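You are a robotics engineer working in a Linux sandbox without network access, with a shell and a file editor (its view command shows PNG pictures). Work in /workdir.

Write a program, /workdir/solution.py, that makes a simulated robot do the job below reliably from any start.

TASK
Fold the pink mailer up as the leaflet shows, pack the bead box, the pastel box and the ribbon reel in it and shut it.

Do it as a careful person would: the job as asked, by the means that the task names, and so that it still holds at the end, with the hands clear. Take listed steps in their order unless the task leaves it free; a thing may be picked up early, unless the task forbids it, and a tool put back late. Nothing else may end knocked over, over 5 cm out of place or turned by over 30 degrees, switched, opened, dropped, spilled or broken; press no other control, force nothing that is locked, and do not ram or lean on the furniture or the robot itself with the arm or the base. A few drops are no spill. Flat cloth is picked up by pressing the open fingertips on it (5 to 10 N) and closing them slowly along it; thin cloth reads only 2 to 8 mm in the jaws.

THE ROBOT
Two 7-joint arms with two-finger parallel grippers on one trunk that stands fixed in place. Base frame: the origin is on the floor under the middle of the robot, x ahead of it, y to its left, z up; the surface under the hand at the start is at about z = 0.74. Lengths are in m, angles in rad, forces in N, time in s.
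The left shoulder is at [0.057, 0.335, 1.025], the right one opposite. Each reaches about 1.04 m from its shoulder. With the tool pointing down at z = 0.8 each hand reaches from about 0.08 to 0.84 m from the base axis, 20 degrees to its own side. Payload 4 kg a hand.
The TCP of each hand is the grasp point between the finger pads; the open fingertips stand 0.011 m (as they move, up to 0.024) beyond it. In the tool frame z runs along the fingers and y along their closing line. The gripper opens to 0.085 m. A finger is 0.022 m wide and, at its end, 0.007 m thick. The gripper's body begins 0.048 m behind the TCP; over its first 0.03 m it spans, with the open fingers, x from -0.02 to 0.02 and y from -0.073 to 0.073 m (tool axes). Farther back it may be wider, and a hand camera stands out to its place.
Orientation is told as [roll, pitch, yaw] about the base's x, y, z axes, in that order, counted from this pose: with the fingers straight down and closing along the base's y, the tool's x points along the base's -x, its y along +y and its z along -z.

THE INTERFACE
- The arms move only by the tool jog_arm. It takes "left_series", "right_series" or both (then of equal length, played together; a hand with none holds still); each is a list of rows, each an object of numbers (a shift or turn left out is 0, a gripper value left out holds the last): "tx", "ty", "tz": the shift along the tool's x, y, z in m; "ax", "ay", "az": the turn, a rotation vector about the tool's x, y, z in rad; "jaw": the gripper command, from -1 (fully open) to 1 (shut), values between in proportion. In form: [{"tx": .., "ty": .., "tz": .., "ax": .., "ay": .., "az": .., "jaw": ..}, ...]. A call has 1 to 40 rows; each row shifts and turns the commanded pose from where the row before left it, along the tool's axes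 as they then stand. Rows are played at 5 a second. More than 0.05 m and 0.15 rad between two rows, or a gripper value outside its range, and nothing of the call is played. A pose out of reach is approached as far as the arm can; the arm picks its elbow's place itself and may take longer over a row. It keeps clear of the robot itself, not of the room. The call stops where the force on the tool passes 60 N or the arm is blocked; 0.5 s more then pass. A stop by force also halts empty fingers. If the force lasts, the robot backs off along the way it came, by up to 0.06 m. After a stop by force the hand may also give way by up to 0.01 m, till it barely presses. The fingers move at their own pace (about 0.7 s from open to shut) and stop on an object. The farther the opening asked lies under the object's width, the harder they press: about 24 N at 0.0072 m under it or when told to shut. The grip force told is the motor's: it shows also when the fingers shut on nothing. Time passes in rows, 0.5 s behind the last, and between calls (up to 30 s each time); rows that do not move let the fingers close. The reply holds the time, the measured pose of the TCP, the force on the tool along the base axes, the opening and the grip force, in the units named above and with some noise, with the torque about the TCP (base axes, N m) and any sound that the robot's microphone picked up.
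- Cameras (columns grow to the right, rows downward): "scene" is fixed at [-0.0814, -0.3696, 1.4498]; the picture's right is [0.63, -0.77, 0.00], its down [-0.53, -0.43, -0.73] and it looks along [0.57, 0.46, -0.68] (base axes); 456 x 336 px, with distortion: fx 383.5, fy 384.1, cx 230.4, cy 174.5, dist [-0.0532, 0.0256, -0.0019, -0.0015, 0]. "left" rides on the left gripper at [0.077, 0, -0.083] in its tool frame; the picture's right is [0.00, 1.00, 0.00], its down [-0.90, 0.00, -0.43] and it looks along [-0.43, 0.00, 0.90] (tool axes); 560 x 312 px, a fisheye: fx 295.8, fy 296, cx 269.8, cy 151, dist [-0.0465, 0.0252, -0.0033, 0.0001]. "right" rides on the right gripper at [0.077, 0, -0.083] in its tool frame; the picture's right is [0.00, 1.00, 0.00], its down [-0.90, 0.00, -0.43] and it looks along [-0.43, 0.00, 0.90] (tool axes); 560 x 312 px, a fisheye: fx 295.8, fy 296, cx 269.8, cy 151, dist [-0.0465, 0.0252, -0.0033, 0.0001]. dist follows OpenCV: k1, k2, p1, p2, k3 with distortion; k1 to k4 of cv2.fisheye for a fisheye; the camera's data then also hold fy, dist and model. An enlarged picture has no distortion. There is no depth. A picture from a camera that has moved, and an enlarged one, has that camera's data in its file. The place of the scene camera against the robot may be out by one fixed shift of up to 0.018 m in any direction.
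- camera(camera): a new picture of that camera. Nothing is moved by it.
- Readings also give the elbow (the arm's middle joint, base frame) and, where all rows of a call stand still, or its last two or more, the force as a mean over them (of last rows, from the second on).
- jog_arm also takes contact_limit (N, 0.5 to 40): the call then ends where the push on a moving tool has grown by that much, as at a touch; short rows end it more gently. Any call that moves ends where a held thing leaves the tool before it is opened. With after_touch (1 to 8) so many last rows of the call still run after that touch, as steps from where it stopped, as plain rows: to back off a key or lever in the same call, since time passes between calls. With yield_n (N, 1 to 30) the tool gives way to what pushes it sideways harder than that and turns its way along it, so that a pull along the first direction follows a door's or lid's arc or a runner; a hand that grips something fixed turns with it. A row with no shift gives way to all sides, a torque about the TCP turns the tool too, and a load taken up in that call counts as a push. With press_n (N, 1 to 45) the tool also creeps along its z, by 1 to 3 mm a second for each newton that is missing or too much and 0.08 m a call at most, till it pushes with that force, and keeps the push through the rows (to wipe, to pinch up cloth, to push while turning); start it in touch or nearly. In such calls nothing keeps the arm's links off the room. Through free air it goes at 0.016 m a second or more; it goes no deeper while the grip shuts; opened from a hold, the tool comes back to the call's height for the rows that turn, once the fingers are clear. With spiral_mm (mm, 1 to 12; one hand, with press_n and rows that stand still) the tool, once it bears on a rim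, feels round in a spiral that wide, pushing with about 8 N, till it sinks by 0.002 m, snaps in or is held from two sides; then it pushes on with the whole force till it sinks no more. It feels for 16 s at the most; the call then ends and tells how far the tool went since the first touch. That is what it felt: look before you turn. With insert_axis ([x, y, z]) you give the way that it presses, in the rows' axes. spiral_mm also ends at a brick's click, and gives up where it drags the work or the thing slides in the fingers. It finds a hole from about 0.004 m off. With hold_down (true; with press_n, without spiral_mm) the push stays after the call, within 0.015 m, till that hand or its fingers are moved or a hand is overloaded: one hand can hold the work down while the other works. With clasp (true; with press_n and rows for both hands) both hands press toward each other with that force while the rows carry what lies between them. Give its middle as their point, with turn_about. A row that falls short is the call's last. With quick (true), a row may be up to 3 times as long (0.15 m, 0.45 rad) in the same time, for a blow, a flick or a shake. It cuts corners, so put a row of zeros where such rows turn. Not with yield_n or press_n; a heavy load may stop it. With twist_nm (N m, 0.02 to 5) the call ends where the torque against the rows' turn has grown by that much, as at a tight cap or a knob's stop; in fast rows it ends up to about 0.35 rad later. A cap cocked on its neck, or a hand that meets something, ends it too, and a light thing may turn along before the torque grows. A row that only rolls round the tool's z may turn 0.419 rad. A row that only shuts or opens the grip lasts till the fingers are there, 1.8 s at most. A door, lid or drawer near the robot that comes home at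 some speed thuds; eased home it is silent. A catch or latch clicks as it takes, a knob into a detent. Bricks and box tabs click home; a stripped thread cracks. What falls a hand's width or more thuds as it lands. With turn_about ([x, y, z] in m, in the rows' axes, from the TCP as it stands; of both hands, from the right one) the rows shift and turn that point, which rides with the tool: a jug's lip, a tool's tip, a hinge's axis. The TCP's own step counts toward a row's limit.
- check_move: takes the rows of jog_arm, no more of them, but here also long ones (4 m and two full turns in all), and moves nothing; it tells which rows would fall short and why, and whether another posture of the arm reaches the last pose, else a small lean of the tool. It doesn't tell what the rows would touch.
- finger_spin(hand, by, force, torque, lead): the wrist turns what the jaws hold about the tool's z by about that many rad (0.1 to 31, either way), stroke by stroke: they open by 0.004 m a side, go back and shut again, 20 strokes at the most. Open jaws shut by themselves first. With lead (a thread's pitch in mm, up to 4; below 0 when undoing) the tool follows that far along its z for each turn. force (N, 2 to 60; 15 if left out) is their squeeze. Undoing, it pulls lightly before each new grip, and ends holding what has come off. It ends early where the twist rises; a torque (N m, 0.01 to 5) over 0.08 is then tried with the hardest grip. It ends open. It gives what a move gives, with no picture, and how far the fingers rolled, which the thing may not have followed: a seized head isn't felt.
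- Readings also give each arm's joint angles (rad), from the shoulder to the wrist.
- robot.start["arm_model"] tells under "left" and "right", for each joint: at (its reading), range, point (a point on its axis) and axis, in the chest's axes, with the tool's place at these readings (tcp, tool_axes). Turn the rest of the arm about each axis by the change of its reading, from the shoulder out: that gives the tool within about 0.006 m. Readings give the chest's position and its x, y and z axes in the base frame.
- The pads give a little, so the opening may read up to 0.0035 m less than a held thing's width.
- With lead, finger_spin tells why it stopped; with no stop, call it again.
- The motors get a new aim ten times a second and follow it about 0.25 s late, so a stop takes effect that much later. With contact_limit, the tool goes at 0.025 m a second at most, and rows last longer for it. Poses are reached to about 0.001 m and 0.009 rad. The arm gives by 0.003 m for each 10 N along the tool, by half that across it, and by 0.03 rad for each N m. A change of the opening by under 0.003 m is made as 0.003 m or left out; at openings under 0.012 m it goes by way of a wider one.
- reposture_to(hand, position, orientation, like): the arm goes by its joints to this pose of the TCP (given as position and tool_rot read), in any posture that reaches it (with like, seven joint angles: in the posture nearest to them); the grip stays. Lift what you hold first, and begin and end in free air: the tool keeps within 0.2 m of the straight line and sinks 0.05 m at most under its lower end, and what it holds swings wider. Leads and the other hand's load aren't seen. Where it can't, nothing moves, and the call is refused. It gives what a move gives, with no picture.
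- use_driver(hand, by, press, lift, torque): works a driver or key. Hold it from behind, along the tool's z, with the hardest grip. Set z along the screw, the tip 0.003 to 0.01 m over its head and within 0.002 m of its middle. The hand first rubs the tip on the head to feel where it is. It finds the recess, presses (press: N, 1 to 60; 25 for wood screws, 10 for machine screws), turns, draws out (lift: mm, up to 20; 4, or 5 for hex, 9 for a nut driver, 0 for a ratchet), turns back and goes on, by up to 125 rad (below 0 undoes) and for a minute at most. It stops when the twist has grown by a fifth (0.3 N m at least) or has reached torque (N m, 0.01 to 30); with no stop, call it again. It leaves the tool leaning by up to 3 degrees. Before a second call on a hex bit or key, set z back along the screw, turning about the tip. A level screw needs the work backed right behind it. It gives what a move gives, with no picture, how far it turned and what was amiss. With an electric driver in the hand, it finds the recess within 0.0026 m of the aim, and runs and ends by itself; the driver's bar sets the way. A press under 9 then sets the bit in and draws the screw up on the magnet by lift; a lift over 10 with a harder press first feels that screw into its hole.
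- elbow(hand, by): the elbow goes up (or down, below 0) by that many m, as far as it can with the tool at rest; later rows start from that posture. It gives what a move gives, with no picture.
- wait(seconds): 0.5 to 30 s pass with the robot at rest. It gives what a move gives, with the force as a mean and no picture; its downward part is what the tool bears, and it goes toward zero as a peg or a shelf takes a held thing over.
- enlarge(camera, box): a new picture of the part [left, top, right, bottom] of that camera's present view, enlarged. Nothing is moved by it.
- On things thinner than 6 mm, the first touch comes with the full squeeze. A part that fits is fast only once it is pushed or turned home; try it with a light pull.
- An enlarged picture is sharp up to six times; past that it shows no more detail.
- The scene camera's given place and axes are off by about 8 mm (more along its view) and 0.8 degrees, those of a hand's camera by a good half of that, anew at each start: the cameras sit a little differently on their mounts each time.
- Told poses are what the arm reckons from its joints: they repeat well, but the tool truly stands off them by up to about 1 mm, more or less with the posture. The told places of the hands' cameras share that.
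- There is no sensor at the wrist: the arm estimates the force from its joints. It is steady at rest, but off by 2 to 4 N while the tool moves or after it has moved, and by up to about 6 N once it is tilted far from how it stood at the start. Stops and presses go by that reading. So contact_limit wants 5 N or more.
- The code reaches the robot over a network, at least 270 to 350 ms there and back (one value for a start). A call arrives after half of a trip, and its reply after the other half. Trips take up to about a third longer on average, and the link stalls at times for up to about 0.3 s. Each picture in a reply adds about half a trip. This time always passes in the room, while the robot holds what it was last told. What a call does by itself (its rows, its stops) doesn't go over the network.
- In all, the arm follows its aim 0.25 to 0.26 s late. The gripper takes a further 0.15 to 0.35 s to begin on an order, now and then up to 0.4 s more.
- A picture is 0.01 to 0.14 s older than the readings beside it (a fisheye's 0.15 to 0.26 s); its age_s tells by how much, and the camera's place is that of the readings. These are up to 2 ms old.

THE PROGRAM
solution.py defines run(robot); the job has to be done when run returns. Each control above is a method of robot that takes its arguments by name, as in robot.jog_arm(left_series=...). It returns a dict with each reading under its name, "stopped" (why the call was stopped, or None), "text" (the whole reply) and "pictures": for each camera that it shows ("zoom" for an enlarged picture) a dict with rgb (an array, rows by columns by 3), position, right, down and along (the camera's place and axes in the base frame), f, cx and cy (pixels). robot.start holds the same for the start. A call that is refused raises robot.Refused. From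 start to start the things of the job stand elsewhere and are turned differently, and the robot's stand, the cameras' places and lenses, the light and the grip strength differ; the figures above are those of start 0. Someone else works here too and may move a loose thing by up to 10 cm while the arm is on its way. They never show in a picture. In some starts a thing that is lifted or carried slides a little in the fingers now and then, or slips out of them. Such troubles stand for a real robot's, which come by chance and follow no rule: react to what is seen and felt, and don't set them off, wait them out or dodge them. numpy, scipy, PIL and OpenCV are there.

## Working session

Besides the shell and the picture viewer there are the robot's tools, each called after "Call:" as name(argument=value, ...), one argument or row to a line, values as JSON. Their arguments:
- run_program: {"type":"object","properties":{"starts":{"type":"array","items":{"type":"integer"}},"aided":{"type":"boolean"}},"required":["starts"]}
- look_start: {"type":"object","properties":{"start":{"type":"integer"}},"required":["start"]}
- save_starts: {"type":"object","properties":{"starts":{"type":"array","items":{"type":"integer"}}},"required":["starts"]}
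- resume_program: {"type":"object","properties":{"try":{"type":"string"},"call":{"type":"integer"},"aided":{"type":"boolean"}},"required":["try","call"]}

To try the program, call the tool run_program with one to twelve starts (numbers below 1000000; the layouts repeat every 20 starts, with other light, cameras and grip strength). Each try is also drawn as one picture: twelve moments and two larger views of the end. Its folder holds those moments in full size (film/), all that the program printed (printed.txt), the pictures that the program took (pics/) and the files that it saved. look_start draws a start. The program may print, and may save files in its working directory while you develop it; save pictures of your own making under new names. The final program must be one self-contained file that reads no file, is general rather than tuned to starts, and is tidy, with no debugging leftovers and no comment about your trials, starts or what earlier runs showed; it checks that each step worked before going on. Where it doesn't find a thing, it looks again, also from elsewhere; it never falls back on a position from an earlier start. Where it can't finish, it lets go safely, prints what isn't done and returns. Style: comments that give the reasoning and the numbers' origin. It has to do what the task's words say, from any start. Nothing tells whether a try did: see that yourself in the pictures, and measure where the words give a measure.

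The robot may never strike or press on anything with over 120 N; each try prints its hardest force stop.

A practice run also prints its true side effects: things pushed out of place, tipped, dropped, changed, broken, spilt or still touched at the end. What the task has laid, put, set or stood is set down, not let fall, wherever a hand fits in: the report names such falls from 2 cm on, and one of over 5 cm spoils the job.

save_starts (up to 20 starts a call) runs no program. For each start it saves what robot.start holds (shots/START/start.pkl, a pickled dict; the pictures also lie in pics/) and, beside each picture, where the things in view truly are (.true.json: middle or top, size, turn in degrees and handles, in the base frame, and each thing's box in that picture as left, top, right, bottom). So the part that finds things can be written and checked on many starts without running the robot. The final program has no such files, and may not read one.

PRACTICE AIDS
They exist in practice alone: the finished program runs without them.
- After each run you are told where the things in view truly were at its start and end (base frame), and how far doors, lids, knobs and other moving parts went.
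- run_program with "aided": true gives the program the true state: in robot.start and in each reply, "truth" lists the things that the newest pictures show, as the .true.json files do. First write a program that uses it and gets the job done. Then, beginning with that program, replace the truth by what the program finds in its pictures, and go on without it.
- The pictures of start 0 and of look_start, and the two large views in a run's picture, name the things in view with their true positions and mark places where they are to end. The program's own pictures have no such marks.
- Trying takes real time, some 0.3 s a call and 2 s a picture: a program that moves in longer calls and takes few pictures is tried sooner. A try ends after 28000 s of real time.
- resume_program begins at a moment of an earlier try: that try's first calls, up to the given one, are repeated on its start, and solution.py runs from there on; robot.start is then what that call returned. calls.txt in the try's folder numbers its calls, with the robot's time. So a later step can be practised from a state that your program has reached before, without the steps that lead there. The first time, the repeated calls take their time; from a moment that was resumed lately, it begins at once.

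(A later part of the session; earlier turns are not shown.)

View /workdir/runs/054_start450/film.png

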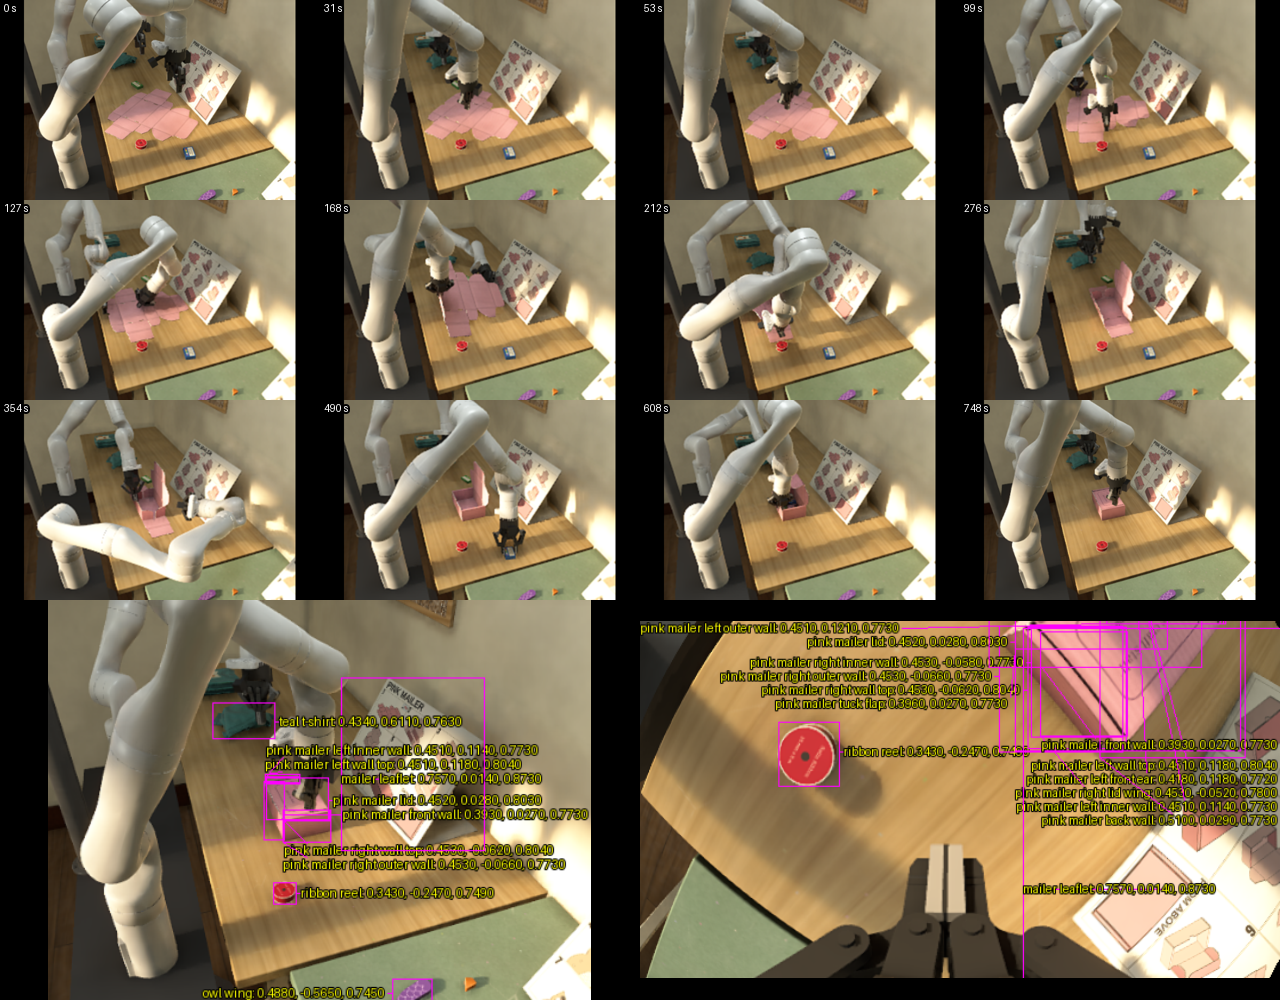

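```bash
cd /workdir; cat src/d_job.py
```

```text
# ---------------------------------------------------------------------------------------------
# Making room
# ---------------------------------------------------------------------------------------------

def slide_stops(box, x, y):
    """The blank's way to (x, y) and yaw 0, in legs of a quarter turn at most.

    It is moved before it is turned, as only the goal is known to leave room for the lid to swing.
    Crosswise it stays 40 mm farther from the table's edge, to keep the near finger on the table.
    """
    start = vec(box.x, box.y, box.yaw)
    if abs(box.yaw) > 95:
        legs = [[start, vec(x + 40, y, box.yaw), vec(x + 40, y, np.sign(box.yaw) * 90)]]
        legs.append([legs[0][-1], vec(x, y, 0)])
    else:
        legs = [[start, vec(x + ramp(abs(box.yaw), (30, 90), (0, 40)), y, box.yaw), vec(x, y, 0)]]
    return [[a + (b - a) * t for a, b in zip(leg, leg[1:]) for t in np.linspace(0, 1, 11)[1:]] for leg in legs]


def taken_up(chart, box, flat, upright):
    """For each square of the map, how far it is from all that the card or a low hand will yet sweep.

    The blank is to lie at flat while its two long walls are raised, and then to stand at upright.
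    """
    swept = np.zeros(chart.points.shape[:2], np.uint8)

    def mark(points):
        cv2.fillPoly(swept, [np.round(chart.cells(points)[:, ::-1]).astype(np.int32)], 1)

    def mark_band(near, far, half):
        mark(vec((near, -half), (far, -half), (far, half), (near, half)) + (0, upright[1]))

    if box.folds["back"] < 60:
        for stop in [(box.x, box.y, box.yaw)] + sum(slide_stops(box, *flat), []):
            blank = Mailer(*stop, 0)
            for *_, outline in PANELS.values():
                mark(blank.point(at_height(np.array(outline, float), 0)))
            mark(blank.point([(-100, -180, 0), (100, -180, 0), (100, 180, 0), (-100, 180, 0)]))
        mark_band(flat[0] - 150, flat[0], 165)
    # The side flaps, the ears with the hands that bend them, and the finger that goes under a flap.
    mark_band(min(box.x, upright[0]) - 62, max(box.x, upright[0]) + 62, 230)
    mark_band(min(box.x, upright[0]) - 90, upright[0] + 135, 165)
    mark_band(upright[0] - 40, upright[0] + 25, 275)
    return ndimage.distance_transform_edt(swept == 0) * chart.CELL


# ---------------------------------------------------------------------------------------------
# The job
# ---------------------------------------------------------------------------------------------

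class Job(Folding):
    """Looks, decides on the next move, and checks it."""

    def __init__(self, robot):
        super().__init__(robot)
        self.troubles = (Trouble, robot.Refused)
        self.cameras = {h: Camera() for h in HANDS}
        # The floor is 114 x 170 mm inside. The two smaller goods go along the back wall, with the
        # wrist leaning away from the lid and tilted away from the nearer side wall, since the
        # gripper's links are 114 mm wide at the rim. The pastel box lies along the front wall.
        self.goods = [Good("bead box", "blue", 56, 42, (24, 42), lean=-18, tilt=17),
                      Good("pastel box", "green", 40, 70, (-28, -10)),
                      Good("ribbon reel", "red", 50, 50, (27, -29), lean=-18, tilt=-8, round_=True)]
        self.bench = self.chart = self.flat = self.upright = None
        # The hand that has last looked at the mailer, as long as nothing has been done since.
        self.looker = None
        # The sides whose wing has to be bent again before the lid comes down.
        self.slack = None

    def view(self, hand):
        return View(self.arms.picture(hand), self.cameras[hand])

    def overview(self, height):
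        """Both hands look down from three sides, which also tells a camera's shift from a thing's."""
        pictures = []
        for p in (pose(400, 130, height, 0, (22, 0)), pose(470, 160, height, 90, (0, 18)), pose(540, 130, height, 180, (-10, 0))):
            self.arms.travel({h: [mirrored(p, SIDE[h])] for h in HANDS})
            pictures += [(h, self.arms.picture(h)) for h in HANDS]
        self.arms.travel({h: [mirrored(pose(450, 250, 1020, 20), SIDE[h])] for h in HANDS})
        return pictures

    def views_around(self, height=1080):
        self.retire(*HANDS)
        return [View(p, self.cameras[h]) for h, p in self.overview(height)]

    def survey(self):
        """Finds the blank, the table and the goods. The blank's outline also calibrates the cameras."""
        for h in HANDS:
            self.arms.straighten(h, mirrored(pose(450, 250, 1000, 30), SIDE[h]))
        for height in (1080, 1040, 1100):
            pictures = self.overview(height)
            for h, camera in self.cameras.items():
                camera.balance([p for hand, p in pictures if hand == h])
            views = [View(p, self.cameras[h]) for h, p in pictures]
            share, *guess = TableMap(views, 740).find_blank()

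            def shape_of(values):
                self.cameras["left"].mount[:], self.cameras["right"].mount[:] = values[4:10], values[10:]
                return mailer_shape(Mailer(*values[:4]))

            # The table is at about 740, and a hand's camera may be off by 4 mm and 0.4 degrees.
            values, fitting = fit_outline(views, "pink", shape_of, np.r_[guess, 740, np.zeros(12)],
                                          [30, 30, 10, 1] + [4, 4, 4, 0.4, 0.4, 0.4] * 2)
            shape_of(values)
            self.note("survey share %.2f fitting %d table %.1f" % (share, fitting, values[3]))
            # A blank in plain view is pink nearly all over, and gives over a thousand points that fit.
            if share > 0.4 and fitting > 400:
                break
        else:
            raise Trouble("the flat mailer was not found")
        self.box = Mailer(values[0], values[1], wrap(values[2]), values[3])
        self.chart = TableMap(views, self.box.table)
        self.bench = self.chart.find_bench()
        self.find_goods(views)

    def find_goods(self, views):
        """Updates the goods on the table, and returns those that were seen."""
        shape = mailer_shape(self.box)
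        chart = TableMap([v.without(shape) for v in views], self.box.table)
        allowed = (self.bench.inside(chart.points) > -10) & (self.bench.from_leaflet(chart.points) > 0)
        return [good for good in self.goods if find_good(good, chart, allowed)]

    def lying(self):
        return [good for good in self.goods if good.place is not None and not good.packed]

    def station(self, hand, p):
        """A pose beside the mailer that doesn't turn with it."""
        return Mailer(self.box.x, self.box.y, 0, self.box.table).base(p, SIDE[hand])

    def look(self, doubts=(), both_ways=False):
        """The other hand looks down on the mailer; updates it and the goods.

        A true fit leaves 3 % of the silhouette amiss at worst. A mailer that has moved is looked at
        again from over its new place, and one that is not recognised, from all around.
        """
        hand, own = self.hand("other"), self.hand("own")
        above = pose(10 if self.box.folds["back"] > 60 else -45, 25, 330)
        for _ in range(3):
            views = []
            for p in [pose(-40, 25, 330, 180)] * both_ways + [above]:
                aside = self.arms.aim[own] if self.arms.holding else self.station(own, REST)
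                self.arms.travel({hand: [self.station(hand, p)], own: [aside]})
                views.append(self.view(hand))
            seen, misfit = track_mailer(views, self.box, self.bench, doubts)
            self.note("look %s misfit %.3f" % (vec(seen.x, seen.y, seen.yaw), misfit), seen=seen)
            if misfit < 0.1 and np.hypot(seen.x - self.box.x, seen.y - self.box.y) < 30:
                break
            if misfit > 0.1 and not self.arms.holding:
                seen, misfit = track_mailer(self.views_around(), self.box, self.bench, doubts)
                self.note("far look %s misfit %.3f" % (vec(seen.x, seen.y, seen.yaw), misfit), seen=seen)
            if misfit < 0.15:
                self.box = seen
        else:
            raise Trouble("the mailer is not as it was left")
        self.box, self.looker = seen, hand
        on_table = self.find_goods(views[-1:])
        if min(self.clicks.values()) >= 2:
            for good in self.goods:
                # One that was felt to stand in there may be hidden by another, but must not show outside.
                good.packed = lies_inside(good, views[-1], seen) or good.packed and good not in on_table

    def retire(self, *hands):
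        """Takes hands up and to their own sides."""
        ways = {}
        for h in hands:
            p = self.arms.aim[h].copy()
            p[2], p[6] = max(p[2], self.box.table + 130), 0
            behind = p[0] > self.box.x + 70 and p[2] < self.box.table + 250
            ways[h] = [p] + (self.round_the_lid(h, p) if behind else []) + [self.station(h, REST)]
        self.arms.travel(ways)

    def unflip(self, hand):
        """Sets a flipped wrist right, so high and far aside that the hand's swing passes over the upright lid."""
        here, aloft = self.arms.aim[hand].copy(), self.station(hand, pose(0, 300, 350, 30))
        self.arms.travel({hand: [aloft]})
        self.arms.straighten(hand, aloft)
        self.note("unflipped %s" % self.arms.joints[hand])
        self.arms.travel({hand: [here]})

    def back_off(self):
        """Sets down what is held, opens, and draws the hands out along their fingers."""
        arms = self.arms
        held, arms.holding = arms.holding, {}
        for hand in sorted((self.hand("own"), self.hand("other")), key=lambda h: h in held):
            if hand in held:
                arms.feel(hand, shifted(arms.aim[hand], z=self.box.table - arms.aim[hand][2]))
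            p = arms.at[hand]
            if p[2] < self.box.table + 240:
                gap = min(p[6] + 16, 85) if p[6] > 1.5 else 0
                out = withdrawn(p, 70, gap)
                arms.play({hand: [shifted(p, z=1, gap=gap)] * 3 + [out, shifted(out, z=40)]}, step=15)
        self.retire(*HANDS)

    # Handling the goods

    def room(self, poses, good):
        """The least distance between a hand that works on a good and all else. Standing card may be 4 degrees off."""
        balls, radii = (np.concatenate(part) for part in zip(*[hand_balls(p) for p in poses]))
        height = balls[:, 2] - self.box.table
        card = [r.mean(axis=0) + (r - r.mean(axis=0)) * k for r in mailer_shape(self.box)[1::2] for k in (0.3, 0.65, 1)]
        shapes = [card] + [g.shape(*g.place, g.yaw, self.box.table) for g in self.lying() if g is not good]
        distances = [cKDTree(np.vstack(shape)).query(balls)[0] for shape in shapes]
        return np.min(np.array([distances[0] - height * sin(4), *distances[1:], self.bench.from_leaflet(balls, height)]) - radii)

    def strain(self, p, good):
        """How awkward a grip is: turned from the wrist's easy yaw, at the end of its reach, or near other things.

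        The unit is one degree of yaw; 1 mm too little reach counts 10 and 1 mm too little room 60.
        """
        # The last joint's range, with some left over for leaning.
        if not -30 <= p[3] * self.side <= 290:
            return np.inf
        span = wrist_span(p, self.side)
        room = self.room([shifted(p, z=z, gap=min(p[6] + 24, 85)) for z in (0, 45)], good)
        return abs(p[3] * self.side - 25) + np.hypot(*p[4:6]) + 10 * max(285 - span, span - 690, 0) + 60 * max(4 - room, 0)

    def best_grip(self, good, for_packing):
        return min(good.grips(self.box.table, for_packing), key=lambda p: self.strain(p, good))

    def hover(self, good, yaw, height):
        """A pose from which the camera sees a good beside the fingers, leaning as far as the reach needs."""
        upright = pose(*(good.place + 25 * vec(cos(yaw), sin(yaw))), self.box.table + height, yaw)
        outward = upright[:3] - SHOULDER * (1, self.side, 1)
        across = vec(-outward[1], outward[0], 0) / np.hypot(*outward[:2])
        leaning = [swung(upright, vec(*good.place, self.box.table), across, a) for a in (0, -8, 8, -16, 16, -24, 24)]
        return next((p for p in leaning if 285 < wrist_span(p, self.side) < 690), upright)

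    def spot(self, good, for_packing):
        """Brings the hand of its side over a good, and looks till it lies where it was expected."""
        for attempt in range(6):
            if good.place is None and good not in self.find_goods(self.views_around(1080 - 20 * attempt)):
                continue
            self.side = 1 if good.place[1] > self.box.y else -1
            hand, expected = self.hand("own"), good.place
            yaw = self.best_grip(good, for_packing)[3]
            high = self.hover(good, yaw, 130)
            way = self.round_the_lid(hand, high)[::-1] if high[0] > self.box.x - 20 else []
            self.retire(*HANDS)
            self.arms.travel({hand: way + [high, self.hover(good, yaw, 95)]})
            view = self.view(hand)
            if good not in self.find_goods([view]):
                good.place = None
            elif np.linalg.norm(good.place - expected) < 25:
                find_height(good, view, self.box.table)
                self.note("%s at %s yaw %.0f raised %.0f" % (good.name, good.place, good.yaw, good.raised), good=good)
                return
        raise Trouble("the %s was not found" % good.name)

    def move_aside(self, good):
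        """Puts a good on the nearest free place on its side where it is easily taken again."""
        self.spot(good, False)
        points, start, grip = self.chart.points, good.place, self.best_grip(good, False)
        # It stays on the table and in reach, and an open finger (28 mm) fits between it and all else.
        room = np.minimum.reduce(
            [taken_up(self.chart, self.box, self.flat, self.upright) - 12, self.bench.inside(points) - 8,
             self.bench.from_leaflet(points) - 45, points[..., 0] - 300, 690 - points[..., 0], (points[..., 1] - self.box.y) * self.side - 120]
            + [np.linalg.norm(points - g.place, axis=-1) - g.radius - 28 for g in self.lying() if g is not good]) - good.radius
        place = points.reshape(-1, 2)[(np.linalg.norm(points - start, axis=-1) - 50 * np.minimum(room, 0)).argmin()]
        moved = shifted(grip, *(place - start), -good.raised, gap=grip[6] - 9)

        def turned_there(angle):
            return swung(moved, vec(*place, 0), (0, 0, 1), angle)

        def cost(angle):
            sweep = [shifted(turned_there(a), z=32) for a in np.linspace(0, angle, 8)]
            return self.strain(shifted(turned_there(angle), gap=grip[6]), good) + 60 * max(-self.room(sweep, good), 0)

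        down = turned_there(min(range(-150, 151, 30), key=cost))
        self.take(good, grip)
        self.arms.travel({self.hand("own"): [shifted(moved, z=32), shifted(down, z=32), shifted(down, z=12)]})
        self.set_down(down, 8)
        good.place, good.yaw = place, good.yaw + down[3] - grip[3]
        self.arms.travel({self.hand("own"): [shifted(self.arms.aim[self.hand("own")], z=40)]})
        self.retire(self.hand("own"))

    def go_watched(self, way, tolerance):
        """The own hand goes in short legs, between which the other sees whether the mailer still stands there."""
        # The labels of what is packed look like wood.
        packed = [r for good in self.goods if good.packed
                  for r in good.shape(*self.box.point((*good.berth, 0))[:2], self.box.yaw, self.box.table + CARD)]
        for start, end in zip([self.aim("own")] + way, way):
            legs = int(np.linalg.norm(end[:3] - start[:3]) / 60) + 1
            for leg in range(legs):
                self.go(own=[start + (end - start) * (leg + 1) / legs])
                share = vacated(self.view(self.hand("other")).without(packed), self.box, self.arms.at[self.hand("own")])
                self.note("vacated %.3f at %s" % (share, self.aim("own")[:3]))
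                if share > tolerance:
                    return False
        return True

    def pack(self, good):
        self.spot(good, True)
        # More strain than any yaw alone can give: it is first put where it can be taken the right way.
        if self.strain(self.best_grip(good, True), good) > 450:
            self.move_aside(good)
            self.spot(good, True)
        self.take(good, self.best_grip(good, True))
        # A shift of 20 mm bares 1 to 9 % of the silhouette, by its direction. The tolerance grows, in case that was noise.
        for tolerance in (0.015, 0.03, 0.06, 0.12):
            self.go(other=[WATCH])
            if self.go_watched(self.way_in(good), tolerance):
                self.put_in(good)
                return
            # The good waits outside, low over the table, while the mailer is found and brought back to its place.
            p = self.aim("own")
            p[2] = max(p[2], 95 if p[1] < 160 else 0)
            outside = shifted(p, y=max(300 - p[1], 0))
            self.go(own=[p, outside, shifted(outside, z=min(42 - p[2], 0))])
            self.look()
            if self.set_right():
                self.look()
        raise Trouble("the mailer does not stay in its place")

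    # The order of work

    def in_the_way(self, flat, upright):
        free = taken_up(self.chart, self.box, flat, upright)
        return [good for good in self.lying() if self.chart.look_up(free, good.place[None])[0] < good.radius]

    def choose_place(self):
        """Chooses where to work, so that as few goods as can be are in the way.

        The flat blank needs table for a finger before it, and must not reach the leaflet. Later
        the mailer stands between x = 450, where hands that lean toward the robot can just reach
        it, and 470, where a level hand still gets under the far end of the lid.
        """
        x = min(self.bench.near + 165, self.bench.foot - END_X - 22)
        self.flat, self.upright = min(
            ((vec(x, y), vec(np.clip(x, 450, 470), y)) for y in range(-60, 61, 10)),
            key=lambda places: len(self.in_the_way(*places)) + abs(places[0][1]) / 200 + 10 * (self.bench.inside(places[0] - (0, 180)) < 0))
        self.note("plan %s %s %s" % (self.flat, self.upright, [g.name for g in self.in_the_way(self.flat, self.upright)]))

    def set_right(self):
        """Deals with one thing that would hinder the next step; tells whether there was any."""
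        box, locked = self.box, min(self.clicks.values()) >= 2
        place = self.upright if self.bent(60, "back") else np.minimum(self.flat, self.upright) if self.bent(65, "front") else self.flat
        # The moves on the finished box reach less far out, so it may stand farther off.
        astray = (np.abs(vec(box.x, box.y, box.yaw) - (*place, 0)) > ((28, 28, 5) if locked else (16, 16, 3))).any()
        in_the_way = [] if locked else self.in_the_way(self.flat, self.upright)
        if in_the_way:
            self.move_aside(in_the_way[0])
        elif astray and not self.bent(30, "front"):
            self.slide_blank(slide_stops(box, *place)[0])
        elif astray and self.bent(65, "front") and not self.bent(LID_OVER_HANDLE, "lid"):
            self.carry(*place)
        else:
            return False
        return True

    def stage(self, what, side, move, done, doubts=(), both_ways=False):
        """Makes a move, up to seven times, till a look shows that it has worked.

        Doubts are the angles at which the move may have left its creases if it has failed.
        """
        tries, troubled = 0, False
        for _ in range(20):
            try:
                if troubled:
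                    troubled = False
                    self.back_off()
                self.side = side
                if self.looker != self.hand("other"):
                    self.look(doubts if tries else (), both_ways and tries > 0)
                if done():
                    return
                if tries == 7:
                    break
                self.looker = None
                for hand in filter(self.arms.flipped, HANDS):
                    self.unflip(hand)
                if not self.set_right():
                    tries += 1
                    move()
            except self.troubles as trouble:
                print("Trouble with %s: %s." % (what, trouble))
                self.note("trouble: %s" % trouble)
                self.looker, troubled = None, True
        raise Trouble("there is no getting on with " + what)

    def flaps(self):
        """Bends the tuck flap and the own side's wing, as far as they are not bent yet."""
        self.pinch_front()
        if not self.bent(35, "tuck"):
            self.tuck()
        if not self.bent(70, self.hand("own") + " wing"):
            self.wing()
        self.unpinch()

    def lid(self):
        """Takes the next step toward a shut lid. A wing that has sagged, or has caught, is bent again first."""
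        if self.slack is None:
            # A good wing is seen at 96 degrees or more.
            self.slack = [h for h in HANDS if not self.bent(92, h + " wing")]
        if self.bent(76, "lid"):
            self.press_lid()
        elif self.slack and not self.bent(LID_OVER_HANDLE, "lid"):
            self.retire(*HANDS)
            self.side = SIDE[self.slack.pop()]
            self.pinch_front()
            self.wing()
            self.unpinch()
            self.retire(*HANDS)
        elif self.lower_lid():
            self.tuck_in()
        else:
            self.slack = list(HANDS)

    def steps(self):
        """The job in its order, as arguments of stage. Each check asks for what the next move needs."""
        yield "the front wall", 1, self.front_wall, lambda: self.bent(72, "front"), [{"front": a} for a in (3, 25, 50, 81)]
        yield "the back wall", 1, self.back_wall, lambda: self.bent(78, "back"), [{"back": a} for a in (3, 30, 58, 88)]
        for h in HANDS:
            ears = h + " front ear", h + " back ear"
            yield ("the %s ears" % h, SIDE[h], self.ears, lambda: self.bent(55, *ears),
                   [dict(zip(ears, angles)) for angles in ((80, 5), (5, 80), (5, 5))], True)
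        for h in HANDS[::-1]:
            parts = h + " outer", h + " top", h + " inner"
            yield ("the %s side wall" % h, SIDE[h], self.side_wall, lambda: self.clicks[h] >= 2 and self.bent(80, parts[0]),
                   [dict(zip(parts, angles)) for angles in ((3, 3, 3), (45, 15, 3), (50, 45, 55))])
        for good in self.goods:
            # The hand that is to take the good does the looking.
            side = -1 if good.place is None or good.place[1] > self.box.y else 1
            yield "packing the " + good.name, side, lambda: self.pack(good), lambda: good.packed
        yield ("the tuck flap and left wing", 1, self.flaps, lambda: self.bent(35, "tuck") and self.bent(70, "left wing"),
               [{"tuck": 3}, {"left wing": 3}, {"left wing": 45}])
        yield "the right wing", -1, self.flaps, lambda: self.bent(70, "right wing"), [{"right wing": a} for a in (3, 45)]
        yield "the lid", -1, self.lid, lambda: self.pressed and self.bent(82, "lid"), [{"lid": a, "tuck": 60} for a in (3, 30, 54)]

    def do(self):
        """Does the job, or as much of it as can be done, and leaves the hands clear."""
        steps, what = self.steps(), "finding the mailer"
        try:
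            self.survey()
            self.choose_place()
            for what, *how in steps:
                self.stage(what, *how)
        except self.troubles as trouble:
            print("Giving up: %s." % trouble)
            print("Not done: %s." % ", ".join([what] + [step[0] for step in steps]))
            self.note("giving up: %s" % trouble)
            with contextlib.suppress(*self.troubles):
                if self.box:
                    self.back_off()
        else:
            print("The mailer is folded, packed and shut.")
            with contextlib.suppress(*self.troubles):
                self.retire(*HANDS)
```

```bash
cd /workdir; cat src/b_see.py
```

```text
# ---------------------------------------------------------------------------------------------
# Seeing
#
# Things are found by fitting their known shape to the line where their colour gives way to the
# table's wood. A shape is a list of closed rings of points that together cover its body.
# ---------------------------------------------------------------------------------------------

# The border found between a bright colour and wood lies this many pixels outside the true edge.
BLEED = 0.9


def ring(corners, spacing=7):
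    """A closed outline with points every few mm."""
    corners = np.asarray(corners, float)
    return np.vstack([np.linspace(a, b, int(np.linalg.norm(b - a) / spacing) + 1, endpoint=False)
                      for a, b in zip(corners, np.roll(corners, -1, axis=0))])


def at_height(points, z):
    return np.concatenate([points, np.full(points.shape[:-1] + (1,), float(z))], axis=-1)


PANEL_RINGS = [(name, at_height(ring(panel[3]), z)) for name, panel in PANELS.items() for z in (0, CARD)]


def mailer_shape(box):
    places = panel_places(box.folds)
    turn, shift = yawed(box.yaw), vec(box.x, box.y, box.table)
    return [(points @ places[name][0].T + places[name][1]) @ turn.T + shift for name, points in PANEL_RINGS]


class Good:
    """A thing to pack: its colour and size, where it lies, and how it goes into the mailer."""

    def __init__(self, name, colour, length, width, berth, lean=0, tilt=0, round_=False):
        self.name, self.colour, self.length, self.width, self.round = name, colour, length, width, round_
        self.berth, self.lean, self.tilt = vec(*berth), lean, tilt
        self.height = 18
        self.radius = width / 2 if round_ else np.hypot(length, width) / 2
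        # Where it lies, and how high over the table its underside is.
        self.place, self.yaw, self.raised, self.packed = None, 0, 0, False

    def shape(self, x, y, yaw, floor):
        """At yaw 0 the width lies along y, as a hand's closing line does."""
        if self.round:
            corners = [(cos(a), sin(a)) for a in range(0, 360, 10)]
        else:
            corners = [(1, 1), (-1, 1), (-1, -1), (1, -1)]
        outline = ring(np.array(corners) * (self.length / 2, self.width / 2), 4)
        return [at_height(outline, z) @ yawed(yaw).T + (x, y, floor) for z in np.linspace(0, self.height, 4)]

    def grip(self, place, floor, yaw, lean, gap):
        """A pose with the pads on the good's sides, as low as leaning and tilting let the fingertips be."""
        ahead = vec(cos(yaw), sin(yaw))
        low = 2.5 + 11 * abs(sin(lean)) + 8 * abs(sin(self.tilt))
        return pose(*(place - 8 * np.tan(np.radians(lean)) * ahead), floor + low, yaw, lean * ahead, gap)

    def grips(self, table, for_packing):
        """All ways to take it where it lies, or just those with which it can go into its berth."""
        step = 30 if self.round else 180 if for_packing else 90
        return [self.grip(self.place, table + self.raised, self.yaw + turn, lean, self.length if turn % 180 else self.width)
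                for turn in range(-540, 541, step) for lean in ([self.lean] if for_packing else (0, -22, 22))]


def chroma(picture):
    """log(red/green), log(blue/green) and brightness; shade and exposure change the first two little."""
    rgb = cv2.GaussianBlur(np.asarray(picture["rgb"], np.float32), (0, 0), 0.7) + 6
    return np.log(rgb[..., 0] / rgb[..., 1]), np.log(rgb[..., 2] / rgb[..., 1]), rgb.mean(axis=2)


class Camera:
    """What is learnt about a hand camera: its shift and turn on the mount, and its colour cast."""

    def __init__(self):
        self.mount = np.zeros(6)
        self.cast = np.zeros(2)

    def balance(self, pictures):
        """In white light the table has the log ratios 0.18 and -0.34, and the card's top 0.29 and 0.03.

        The table fills most of each picture and little else is as short of blue, so it gives the
        cast in red and a first idea of that in blue. The card, which varies less, settles the latter.
        """
        u, v, bright = np.concatenate([chroma(p) for p in pictures], axis=1)
        wood = (bright > 90) & (bright < 205) & (v < -0.15) & (u > -0.15)
        if wood.sum() > 2000:
            self.cast = vec(np.median(u[wood]) - 0.18, np.median(v[wood]) + 0.34)
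        pink = (bright > 70) & (bright < 235) & (u - self.cast[0] > 0.15) & (np.abs(v - self.cast[1] - 0.03) < 0.17)
        if pink.sum() > 2000:
            self.cast[1] = np.median(v[pink]) - 0.03


class View:
    """A picture of a hand camera, taken with shut fingers, and its colours.

    In the plane of the two log ratios wood lies toward -62 degrees and the card toward 0, its
    walls down to -20, since the table lights them.
    """

    def __init__(self, picture, camera):
        self.picture, self.mount = picture, camera.mount
        self.eye = 1000 * np.asarray(picture["position"], float)
        self.axes = np.array([picture["right"], picture["down"], picture["along"]], float)
        u, v, self.bright = chroma(picture)
        # What is burnt out has no cast.
        share = np.interp(self.bright, (235, 255), (1, 0))
        u, v = u - camera.cast[0] * share, v - camera.cast[1] * share
        hue, strength = np.degrees(np.arctan2(v, u)), np.hypot(u, v)
        # The hand's own fingers hide the picture's lower middle.
        rows, columns = np.indices(hue.shape)
        aside, down = np.abs(columns - picture["cx"]) / picture["f"], (rows - picture["cy"]) / picture["f"]
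        self.free = down < np.interp(aside, (0.13, 0.16, 0.3, 0.62), (0.07, 0.2, 0.27, 0.52))
        lit = self.free & (self.bright > 30)
        # In strong light the camera washes all colours out. The card, being paler, turns white first.
        glare = np.interp(self.bright, (180, 225), (0, 1))
        white = lit & (self.bright > 240) & (strength < 0.1)
        self.wood = lit & ~white & (hue < -36) & (hue > -82 - 18 * glare) & (strength > 0.14 - 0.06 * glare)
        self.colour = {"pink": white | lit & (hue >= -36) & (hue < 75) & (u > 0.13 - 0.12 * glare) & (v < 0.2) & (u < 0.75),
                       "red": lit & (np.abs(hue) < 30) & (u > 0.5),
                       "green": lit & (hue < -105) & (hue > -160) & (strength > 0.3),
                       "blue": lit & (hue > 95) & (hue < 160) & (strength > 0.2)}
        self.bodies, self.ratios, self.hue = {"pink": self.colour["pink"]}, (u, v), hue
        # For each colour a measure that passes through zero on the way from it to wood.
        pinkness = u * sin(36) + v * cos(36) + 0.1 * white
        self.border = {"pink": pinkness, "red": pinkness, "green": 0.01 - u, "blue": v - u + 0.12}

    def pixels(self, points):
        """The fisheye's projection, with the camera's place on its mount corrected."""
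        p = self.picture
        local = ((points - self.eye) @ self.axes.T - self.mount[:3]) @ turned(self.mount[3:], 1)
        off = np.hypot(local[..., 0], local[..., 1]) + 1e-9
        angle = np.minimum(np.arctan2(off, local[..., 2]), 1.3)
        radius = angle * (1 + sum(k * angle ** (2 * i + 2) for i, k in enumerate(p["dist"])))
        return local[..., :2] * (radius / off)[..., None] * (p["f"], p["fy"]) + (p["cx"], p["cy"])

    @staticmethod
    def sample(image, pixels, outside=0.0):
        return ndimage.map_coordinates(image.astype(np.float32), [pixels[..., 1], pixels[..., 0]], order=1, cval=outside)

    def silhouette(self, shape):
        mask = np.zeros(self.wood.shape, np.uint8)
        for points in shape:
            cv2.fillPoly(mask, [np.round(self.pixels(points) * 16).astype(np.int32)], 1, shift=4)
        return mask.astype(bool)

    def without(self, shape):
        """The same view, blind to what a shape covers."""
        view, shown = copy.copy(self), ~ndimage.binary_dilation(self.silhouette(shape), iterations=4)
        view.free, view.wood = self.free & shown, self.wood & shown
        view.colour, view.bodies = {name: mask & shown for name, mask in self.colour.items()}, {}
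        return view

    def body(self, colour):
        """The goods are convex; they have dark sides, and labels as pale as wood in a coloured frame."""
        if colour not in self.bodies:
            patches = ndimage.binary_closing(self.colour[colour], iterations=4).astype(np.uint8)
            for outline in cv2.findContours(patches, cv2.RETR_EXTERNAL, cv2.CHAIN_APPROX_SIMPLE)[0]:
                cv2.fillConvexPoly(patches, cv2.convexHull(outline), 1)
            other = self.free & ~self.wood & (~self.colour["pink"] | (colour == "red"))
            self.bodies[colour] = (patches > 0) | other
        return self.bodies[colour]

    def bare(self):
        """What is surely the table's wood: not the labels that look like it, nor what is burnt out."""
        return self.wood & (self.bright < 240) & ~self.body("green") & ~self.body("blue")

    def card(self):
        """What is surely card: not the reel, nor dark things that the card's light tints pink."""
        pink = self.colour["pink"] & ~self.colour["red"]
        return pink & (self.bright > 0.5 * np.median(self.bright[pink])) if pink.any() else pink

    def agreement(self, shape, colour):
        """The pixels under a shape that belong to a thing of this colour, less those of bare wood."""
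        covered, body = self.silhouette(shape), self.body(colour)
        return int(body[covered].sum()) - int((self.wood & ~body)[covered].sum())

    def match(self, shape, body, border, reach):
        """Pairs the points on a shape's silhouette with the nearest border between body and wood."""
        covered = self.silhouette(shape)
        rings = [self.pixels(points) for points in shape]
        at = np.vstack(rings)
        along = np.vstack([np.roll(r, -1, axis=0) - np.roll(r, 1, axis=0) for r in rings])
        out = along[:, ::-1] * (1, -1) / (np.linalg.norm(along, axis=1, keepdims=True) + 1e-9)
        out[self.sample(covered, at + 2 * out) > 0.5] *= -1

        def across(image, steps, outside=0.0):
            return self.sample(image, at[:, None] + out[:, None] * steps[..., None], outside)

        exposed = across(covered, vec(1.5, 3, 6), 1.0).max(axis=1) < 0.5
        steps = np.arange(-reach, reach + 0.1, 0.5)
        profile = across(border, steps)
        inner, outer = profile[:, :-1], profile[:, 1:]
        crossing = steps[:-1] + 0.5 * inner / np.maximum(inner - outer, 1e-9)
        true = (inner > 0) & (outer <= 0) & (across(body, steps[:-1] - 3) > 0.5) & (across(self.wood, steps[:-1] + 4) > 0.5)
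        nearest = np.argmin(np.where(true, np.abs(crossing), np.inf), axis=1)
        found = np.flatnonzero(exposed & true.any(axis=1))
        return found, out[found], at[found] + out[found] * (crossing[found, nearest[found], None] - BLEED)


def fit_outline(views, colour, shape_of, guess, spread, reaches=(14, 7, 3)):
    """Adjusts a shape's parameters to the pictures. Returns them and how many points came to fit."""
    values, spread = np.array(guess, float), np.asarray(spread, float)
    for reach in reaches:
        shape = shape_of(values)
        pairs = [v.match(shape, v.body(colour), v.border[colour], reach) for v in views]

        def misfit(values):
            points = np.vstack(shape_of(values))
            return np.concatenate([((v.pixels(points[found]) - border) * out).sum(axis=1)
                                   for v, (found, out, border) in zip(views, pairs)])

        def cost(values):
            # Stray pairs count less and less; neighbouring points do not err independently.
            off, scale = misfit(values), reach / 4
            return np.r_[np.sign(off) * scale * np.sqrt(np.log1p((off / scale) ** 2)) / 1.5, (values - guess) / spread]

        values = optimize.least_squares(cost, values, x_scale=spread, max_nfev=8).x
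    return values, int((np.abs(misfit(values)) < 1.5).sum())


def track_mailer(views, box, bench, doubts=()):
    """Fits the partly folded mailer. Returns it, and the share of its silhouette that is amiss.

    Doubts are other angles that some creases may have; one is believed if it fits clearly better.
    """
    names = [name for name in PANELS if name != "floor"]
    bare = [v.bare() for v in views]
    # The leaflet's drawings of the mailer are pink too.
    card = [v.card() & ~v.silhouette(bench.leaflet_shape(box.table)) for v in views]

    def mailer_of(values):
        mailer = Mailer(*values[:3], box.table)
        mailer.folds.update(zip(names, values[3:]))
        return mailer

    def fitted(place, doubt):
        folds = vec(*[doubt.get(name, box.folds[name]) for name in names])
        # A crease that is untouched or locked is known well; a free one has sprung back more or less.
        free = (folds != 0) & (folds != 90)
        values, _ = fit_outline(views, "pink", lambda v: mailer_shape(mailer_of(v)), np.r_[place, folds],
                                np.r_[15, 15, 5, np.where(free, 8, 1)])
        shape, amiss, area = mailer_shape(mailer_of(values)), 0, 1
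        for view, wood, pink in zip(views, bare, card):
            covered = view.silhouette(shape)
            depth = ndimage.distance_transform_edt(covered) - ndimage.distance_transform_edt(~covered)
            stray = pink & (depth < -2) & (depth > -40)
            amiss, area = amiss + (wood & (depth > 2)).sum() + stray.sum(), area + (covered & view.free).sum()
        values[3:] = np.where(free, values[3:], folds)
        return amiss / area + 0.002 * bool(doubt), mailer_of(values)

    def best_at(place):
        return min((fitted(place, doubt) for doubt in ({}, *doubts)), key=lambda result: result[0])

    misfit, seen = best_at((box.x, box.y, box.yaw))
    for name in ("back", "lid"):
        # Ten degrees in a crease under the lid take its far end out of the fit's reach.
        if misfit > 0.02 and seen.folds[name] not in (0, 90):
            others = [fitted((seen.x, seen.y, seen.yaw), {**seen.folds, name: seen.folds[name] + a}) for a in (-10, 10)]
            misfit, seen = min((misfit, seen), *others, key=lambda result: result[0])
    if misfit > 0.04:
        # It may have been moved: try places and turns all around for where the card is on pink.
        unmoved = Mailer(0, 0, 0, box.table)
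        unmoved.folds = box.folds
        points = np.vstack([(r[::5] + r.mean(axis=0) / 4) * 0.8 for r in mailer_shape(unmoved)[::2]])
        shifts = np.stack(np.meshgrid(*[np.arange(-130, 131, 10)] * 2, [0]), -1).reshape(-1, 1, 3) + (box.x, box.y, 0)
        best = (-np.inf,)
        for yaw in box.yaw + np.arange(-60, 61, 5):
            score = sum(v.sample(1.0 * v.colour["pink"] - v.wood, v.pixels(points @ yawed(yaw).T + shifts)) for v in views).mean(axis=1)
            best = max(best, (score.max(), *shifts[score.argmax(), 0, :2], yaw))
        misfit, seen = min((misfit, seen), best_at(best[1:]), key=lambda result: result[0])
    return seen, misfit


def vacated(view, box, hand):
    """The share of the mailer's expected silhouette that is bare table, where a hand doesn't hide it."""
    circle = np.array([(cos(a), sin(a), 0) for a in range(0, 360, 30)])
    balls = [middle + 1.4 * radius * circle @ view.axes for middle, radius in zip(*hand_balls(hand))]
    view = view.without(balls)
    covered = ndimage.binary_erosion(view.silhouette(mailer_shape(box)), iterations=4) & view.free
    return view.bare()[covered].sum() / max(covered.sum(), 1)


def lies_inside(good, view, box):
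    """Whether a good shows on the mailer's floor.

    The pink walls tint all in there, so colours are told against the floor's own. A good then
    has 650 square mm or more of its colour, and the others' labels have less than 60 of it.
    """
    floor = np.stack(np.meshgrid(np.arange(-54, 55, 2), np.arange(-78, 79, 2), [CARD + good.height]), -1)
    u, v = (view.sample(ratio, view.pixels(box.point(floor))) for ratio in view.ratios)
    u, v = u - np.median(u), v - np.median(v)
    coloured = {"red": u > 0.3, "green": (u < -0.35) & (v < -0.2), "blue": (u < -0.25) & (v > 0.1)}
    return 4 * coloured[good.colour].sum() > 300


class TableMap:
    """The table top as several views show it, in squares of 4 mm."""

    CELL = 4.0

    def __init__(self, views, table):
        self.views, self.table = views, table
        self.points = np.stack(np.meshgrid(np.arange(80, 960, self.CELL), np.arange(-680, 680, self.CELL), indexing="ij"), -1)

    def share(self, image_of, z=0):
        """The mean of an image over the views that see each square, at a height above the table."""
        total = seen = 0
        for view in self.views:
            pixels = view.pixels(at_height(self.points, self.table + z))
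            weight = view.sample(view.free, pixels)
            total, seen = total + weight * view.sample(image_of(view), pixels), seen + weight
        return total / np.maximum(seen, 0.5)

    def cells(self, points):
        return (np.asarray(points)[..., :2] - self.points[0, 0]) / self.CELL

    def look_up(self, grid, points):
        return View.sample(grid, self.cells(points)[..., ::-1])

    def find_blank(self):
        """The flat blank's best score, and the place and turn at which it covers most pink and least else."""
        evidence = self.share(lambda v: 2.0 * v.colour["pink"] - 1).astype(np.float32)
        # Farther out than a hand reaches stands the leaflet, which is white and pink.
        in_reach = self.points[..., 0] < 700
        best = (-np.inf,)
        for yaw in range(-180, 180, 4):
            stamp = np.zeros((151, 151), np.float32)
            for points in mailer_shape(Mailer(0, 0, yaw, 0))[::2]:
                cv2.fillPoly(stamp, [np.round(points[:, 1::-1] / self.CELL + 75).astype(np.int32)], 1)
            score = cv2.filter2D(evidence, -1, stamp / stamp.sum(), borderType=cv2.BORDER_CONSTANT) * in_reach
            best = max(best, (score.max(), *self.points.reshape(-1, 2)[score.argmax()], yaw))
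        return best

    def find_bench(self):
        """Finds the table's near and right edges and the leaflet's foot as steps in the map."""
        wood, hue, shade = (self.share(image) for image in (lambda v: v.wood, lambda v: v.hue, lambda v: np.log2(v.bright)))
        # The floor is wood too, but half as bright as the table and 13 degrees redder.
        surely = (wood > 0.9) & (np.abs(self.points - (520, 0)) < (150, 350)).all(axis=-1)
        top = wood * np.clip(1 + (shade - np.median(shade[surely]) - (hue - np.median(hue[surely])) / 13) / 2, 0, 1)
        xs, ys = self.points[:, 0, 0], self.points[0, :, 1]

        def squared(grid, yaw):
            return self.look_up(grid, self.points @ yawed(yaw)[:2, :2].T)

        def rise(profile, at, allowed, cells):
            step = ndimage.correlate1d(profile, np.r_[-np.ones(cells), np.ones(cells)] / cells, axis=0, mode="nearest")
            step = np.where(allowed, step, -1)
            index = np.unravel_index(step.argmax(), step.shape)
            return step.max(), at[index[0]] - self.CELL / 2, index

        ahead = (ys > -300) & (ys < 400)
        _, near, yaw = max((*rise(squared(top, a)[:, ahead].mean(axis=1), xs, (xs > 110) & (xs < 460), 3)[:2], a)
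                           for a in np.arange(-10, 10.1, 0.5))
        along = (xs > near + 100) & (xs < near + 450)
        covered = np.minimum(top + self.share(lambda v: v.card()), 1)
        right = rise(squared(covered, yaw)[along].mean(axis=0), ys, ys < -150, 15)[1]
        # The leaflet is 420 mm wide. It leans away, so in the map nothing of it lies before its foot.
        strips = ndimage.uniform_filter1d(squared(wood, yaw), int(420 / self.CELL), axis=1)
        allowed = (xs > near + 380)[:, None] & (xs < near + 580)[:, None] & (np.abs(ys) < 300)
        _, foot, index = rise(-strips, xs, allowed, 5)
        return Bench(yaw, near, right, foot, ys[index[1]])

    def find_colour(self, colour, allowed, z=15):
        """The middle of the strongest patch of a colour, 60 mm across, and the share of it there."""
        share = self.share(lambda v: v.colour[colour], z) * allowed
        patches = ndimage.uniform_filter(share, 15)
        peak = self.points.reshape(-1, 2)[patches.argmax()]
        weight = share * (np.linalg.norm(self.points - peak, axis=-1) < 55) + 1e-12
        return np.average(self.points.reshape(-1, 2), axis=0, weights=weight.ravel()), patches.max()


class Bench:
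    """The free part of the table, in axes turned to its edges."""

    def __init__(self, yaw, near, right, foot, leaflet):
        self.yaw, self.near, self.right, self.foot, self.leaflet = yaw, near, right, foot, leaflet

    def squared(self, points):
        return np.moveaxis(np.asarray(points)[..., :2] @ yawed(self.yaw)[:2, :2], -1, 0)

    def inside(self, points):
        """How far points lie inside the table's edges. Its left part, past y = 520, is used by others."""
        x, y = self.squared(points)
        return np.minimum.reduce([x - self.near, y - self.right, 520 - y, self.foot + 130 - x])

    def from_leaflet(self, points, height=0):
        """The leaflet leans back by 36 degrees."""
        x, y = self.squared(points)
        return np.maximum((self.foot - x) * cos(36) + height * sin(36), np.abs(y - self.leaflet) - 210)

    def leaflet_shape(self, table):
        """It is 300 mm high; 30 mm are added to each side, as its place is known only roughly."""
        corners = [(self.foot + up * sin(36), self.leaflet + y, table + up * cos(36))
                   for up, y in ((0, -240), (0, 240), (300, 240), (300, -240))]
        return [ring(corners, 30) @ yawed(self.yaw).T]


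def find_good(good, chart, allowed):
    """Updates where a good lies on the table; tells whether it was seen."""
    place, share = chart.find_colour(good.colour, allowed)
    if share < 0.02:
        return False
    around = ring(vec(*place, chart.table) + 45 * np.array([(1, 0, 0), (0, 1, 0), (-1, 0, 0), (0, -1, 0)]))
    view = max(chart.views, key=lambda v: v.sample(v.free, v.pixels(around)).mean() - np.linalg.norm(v.eye - around[0]) / 3000)

    def shape_of(values):
        return good.shape(*values, chart.table)

    # The label may be off the middle, so place and turn are first tried out over the whole patch.
    guess = vec(*place, 0)
    for step, turns in ((10, range(0, 180, 20)), (4, (-7, 0, 7))):
        guess = max((guess + (step * i, step * k, a) for i in (-1, 0, 1) for k in (-1, 0, 1) for a in ([0] if good.round else turns)),
                    key=lambda values: view.agreement(shape_of(values), good.colour))
    values, _ = fit_outline([view], good.colour, shape_of, guess, (6, 6, 10), (6, 3))
    covered = view.silhouette(shape_of(values))
    area = max(covered.sum(), 50)
    # Even with its label a good is a sixth or more of its own colour; the rim of a green mat is not.
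    if view.agreement(shape_of(values), good.colour) < 0.5 * area or view.colour[good.colour][covered].sum() < 0.1 * area:
        return False
    good.place, good.yaw, good.raised = values[:2], 0 if good.round else values[2], 0
    return True


def find_height(good, view, table):
    """From close by, a good's size in the picture tells whether it has come to lie on another.

    As the outline seen is a little small, the fit comes out 4 mm too low, give or take 7.
    """
    sight = (view.eye[:2] - good.place) / (view.eye[2] - table - good.height)

    def shape_of(values):
        return good.shape(*(values[:2] + sight * values[3]), values[2], table + values[3])

    values, _ = fit_outline([view], good.colour, shape_of, np.r_[good.place, good.yaw, 4], (6, 6, 10, 12), (9, 5, 3))
    if values[3] > 5:
        good.raised = min(values[3] + 4, good.height)
        good.place, good.yaw = values[:2] + sight * good.raised, 0 if good.round else values[2]
```

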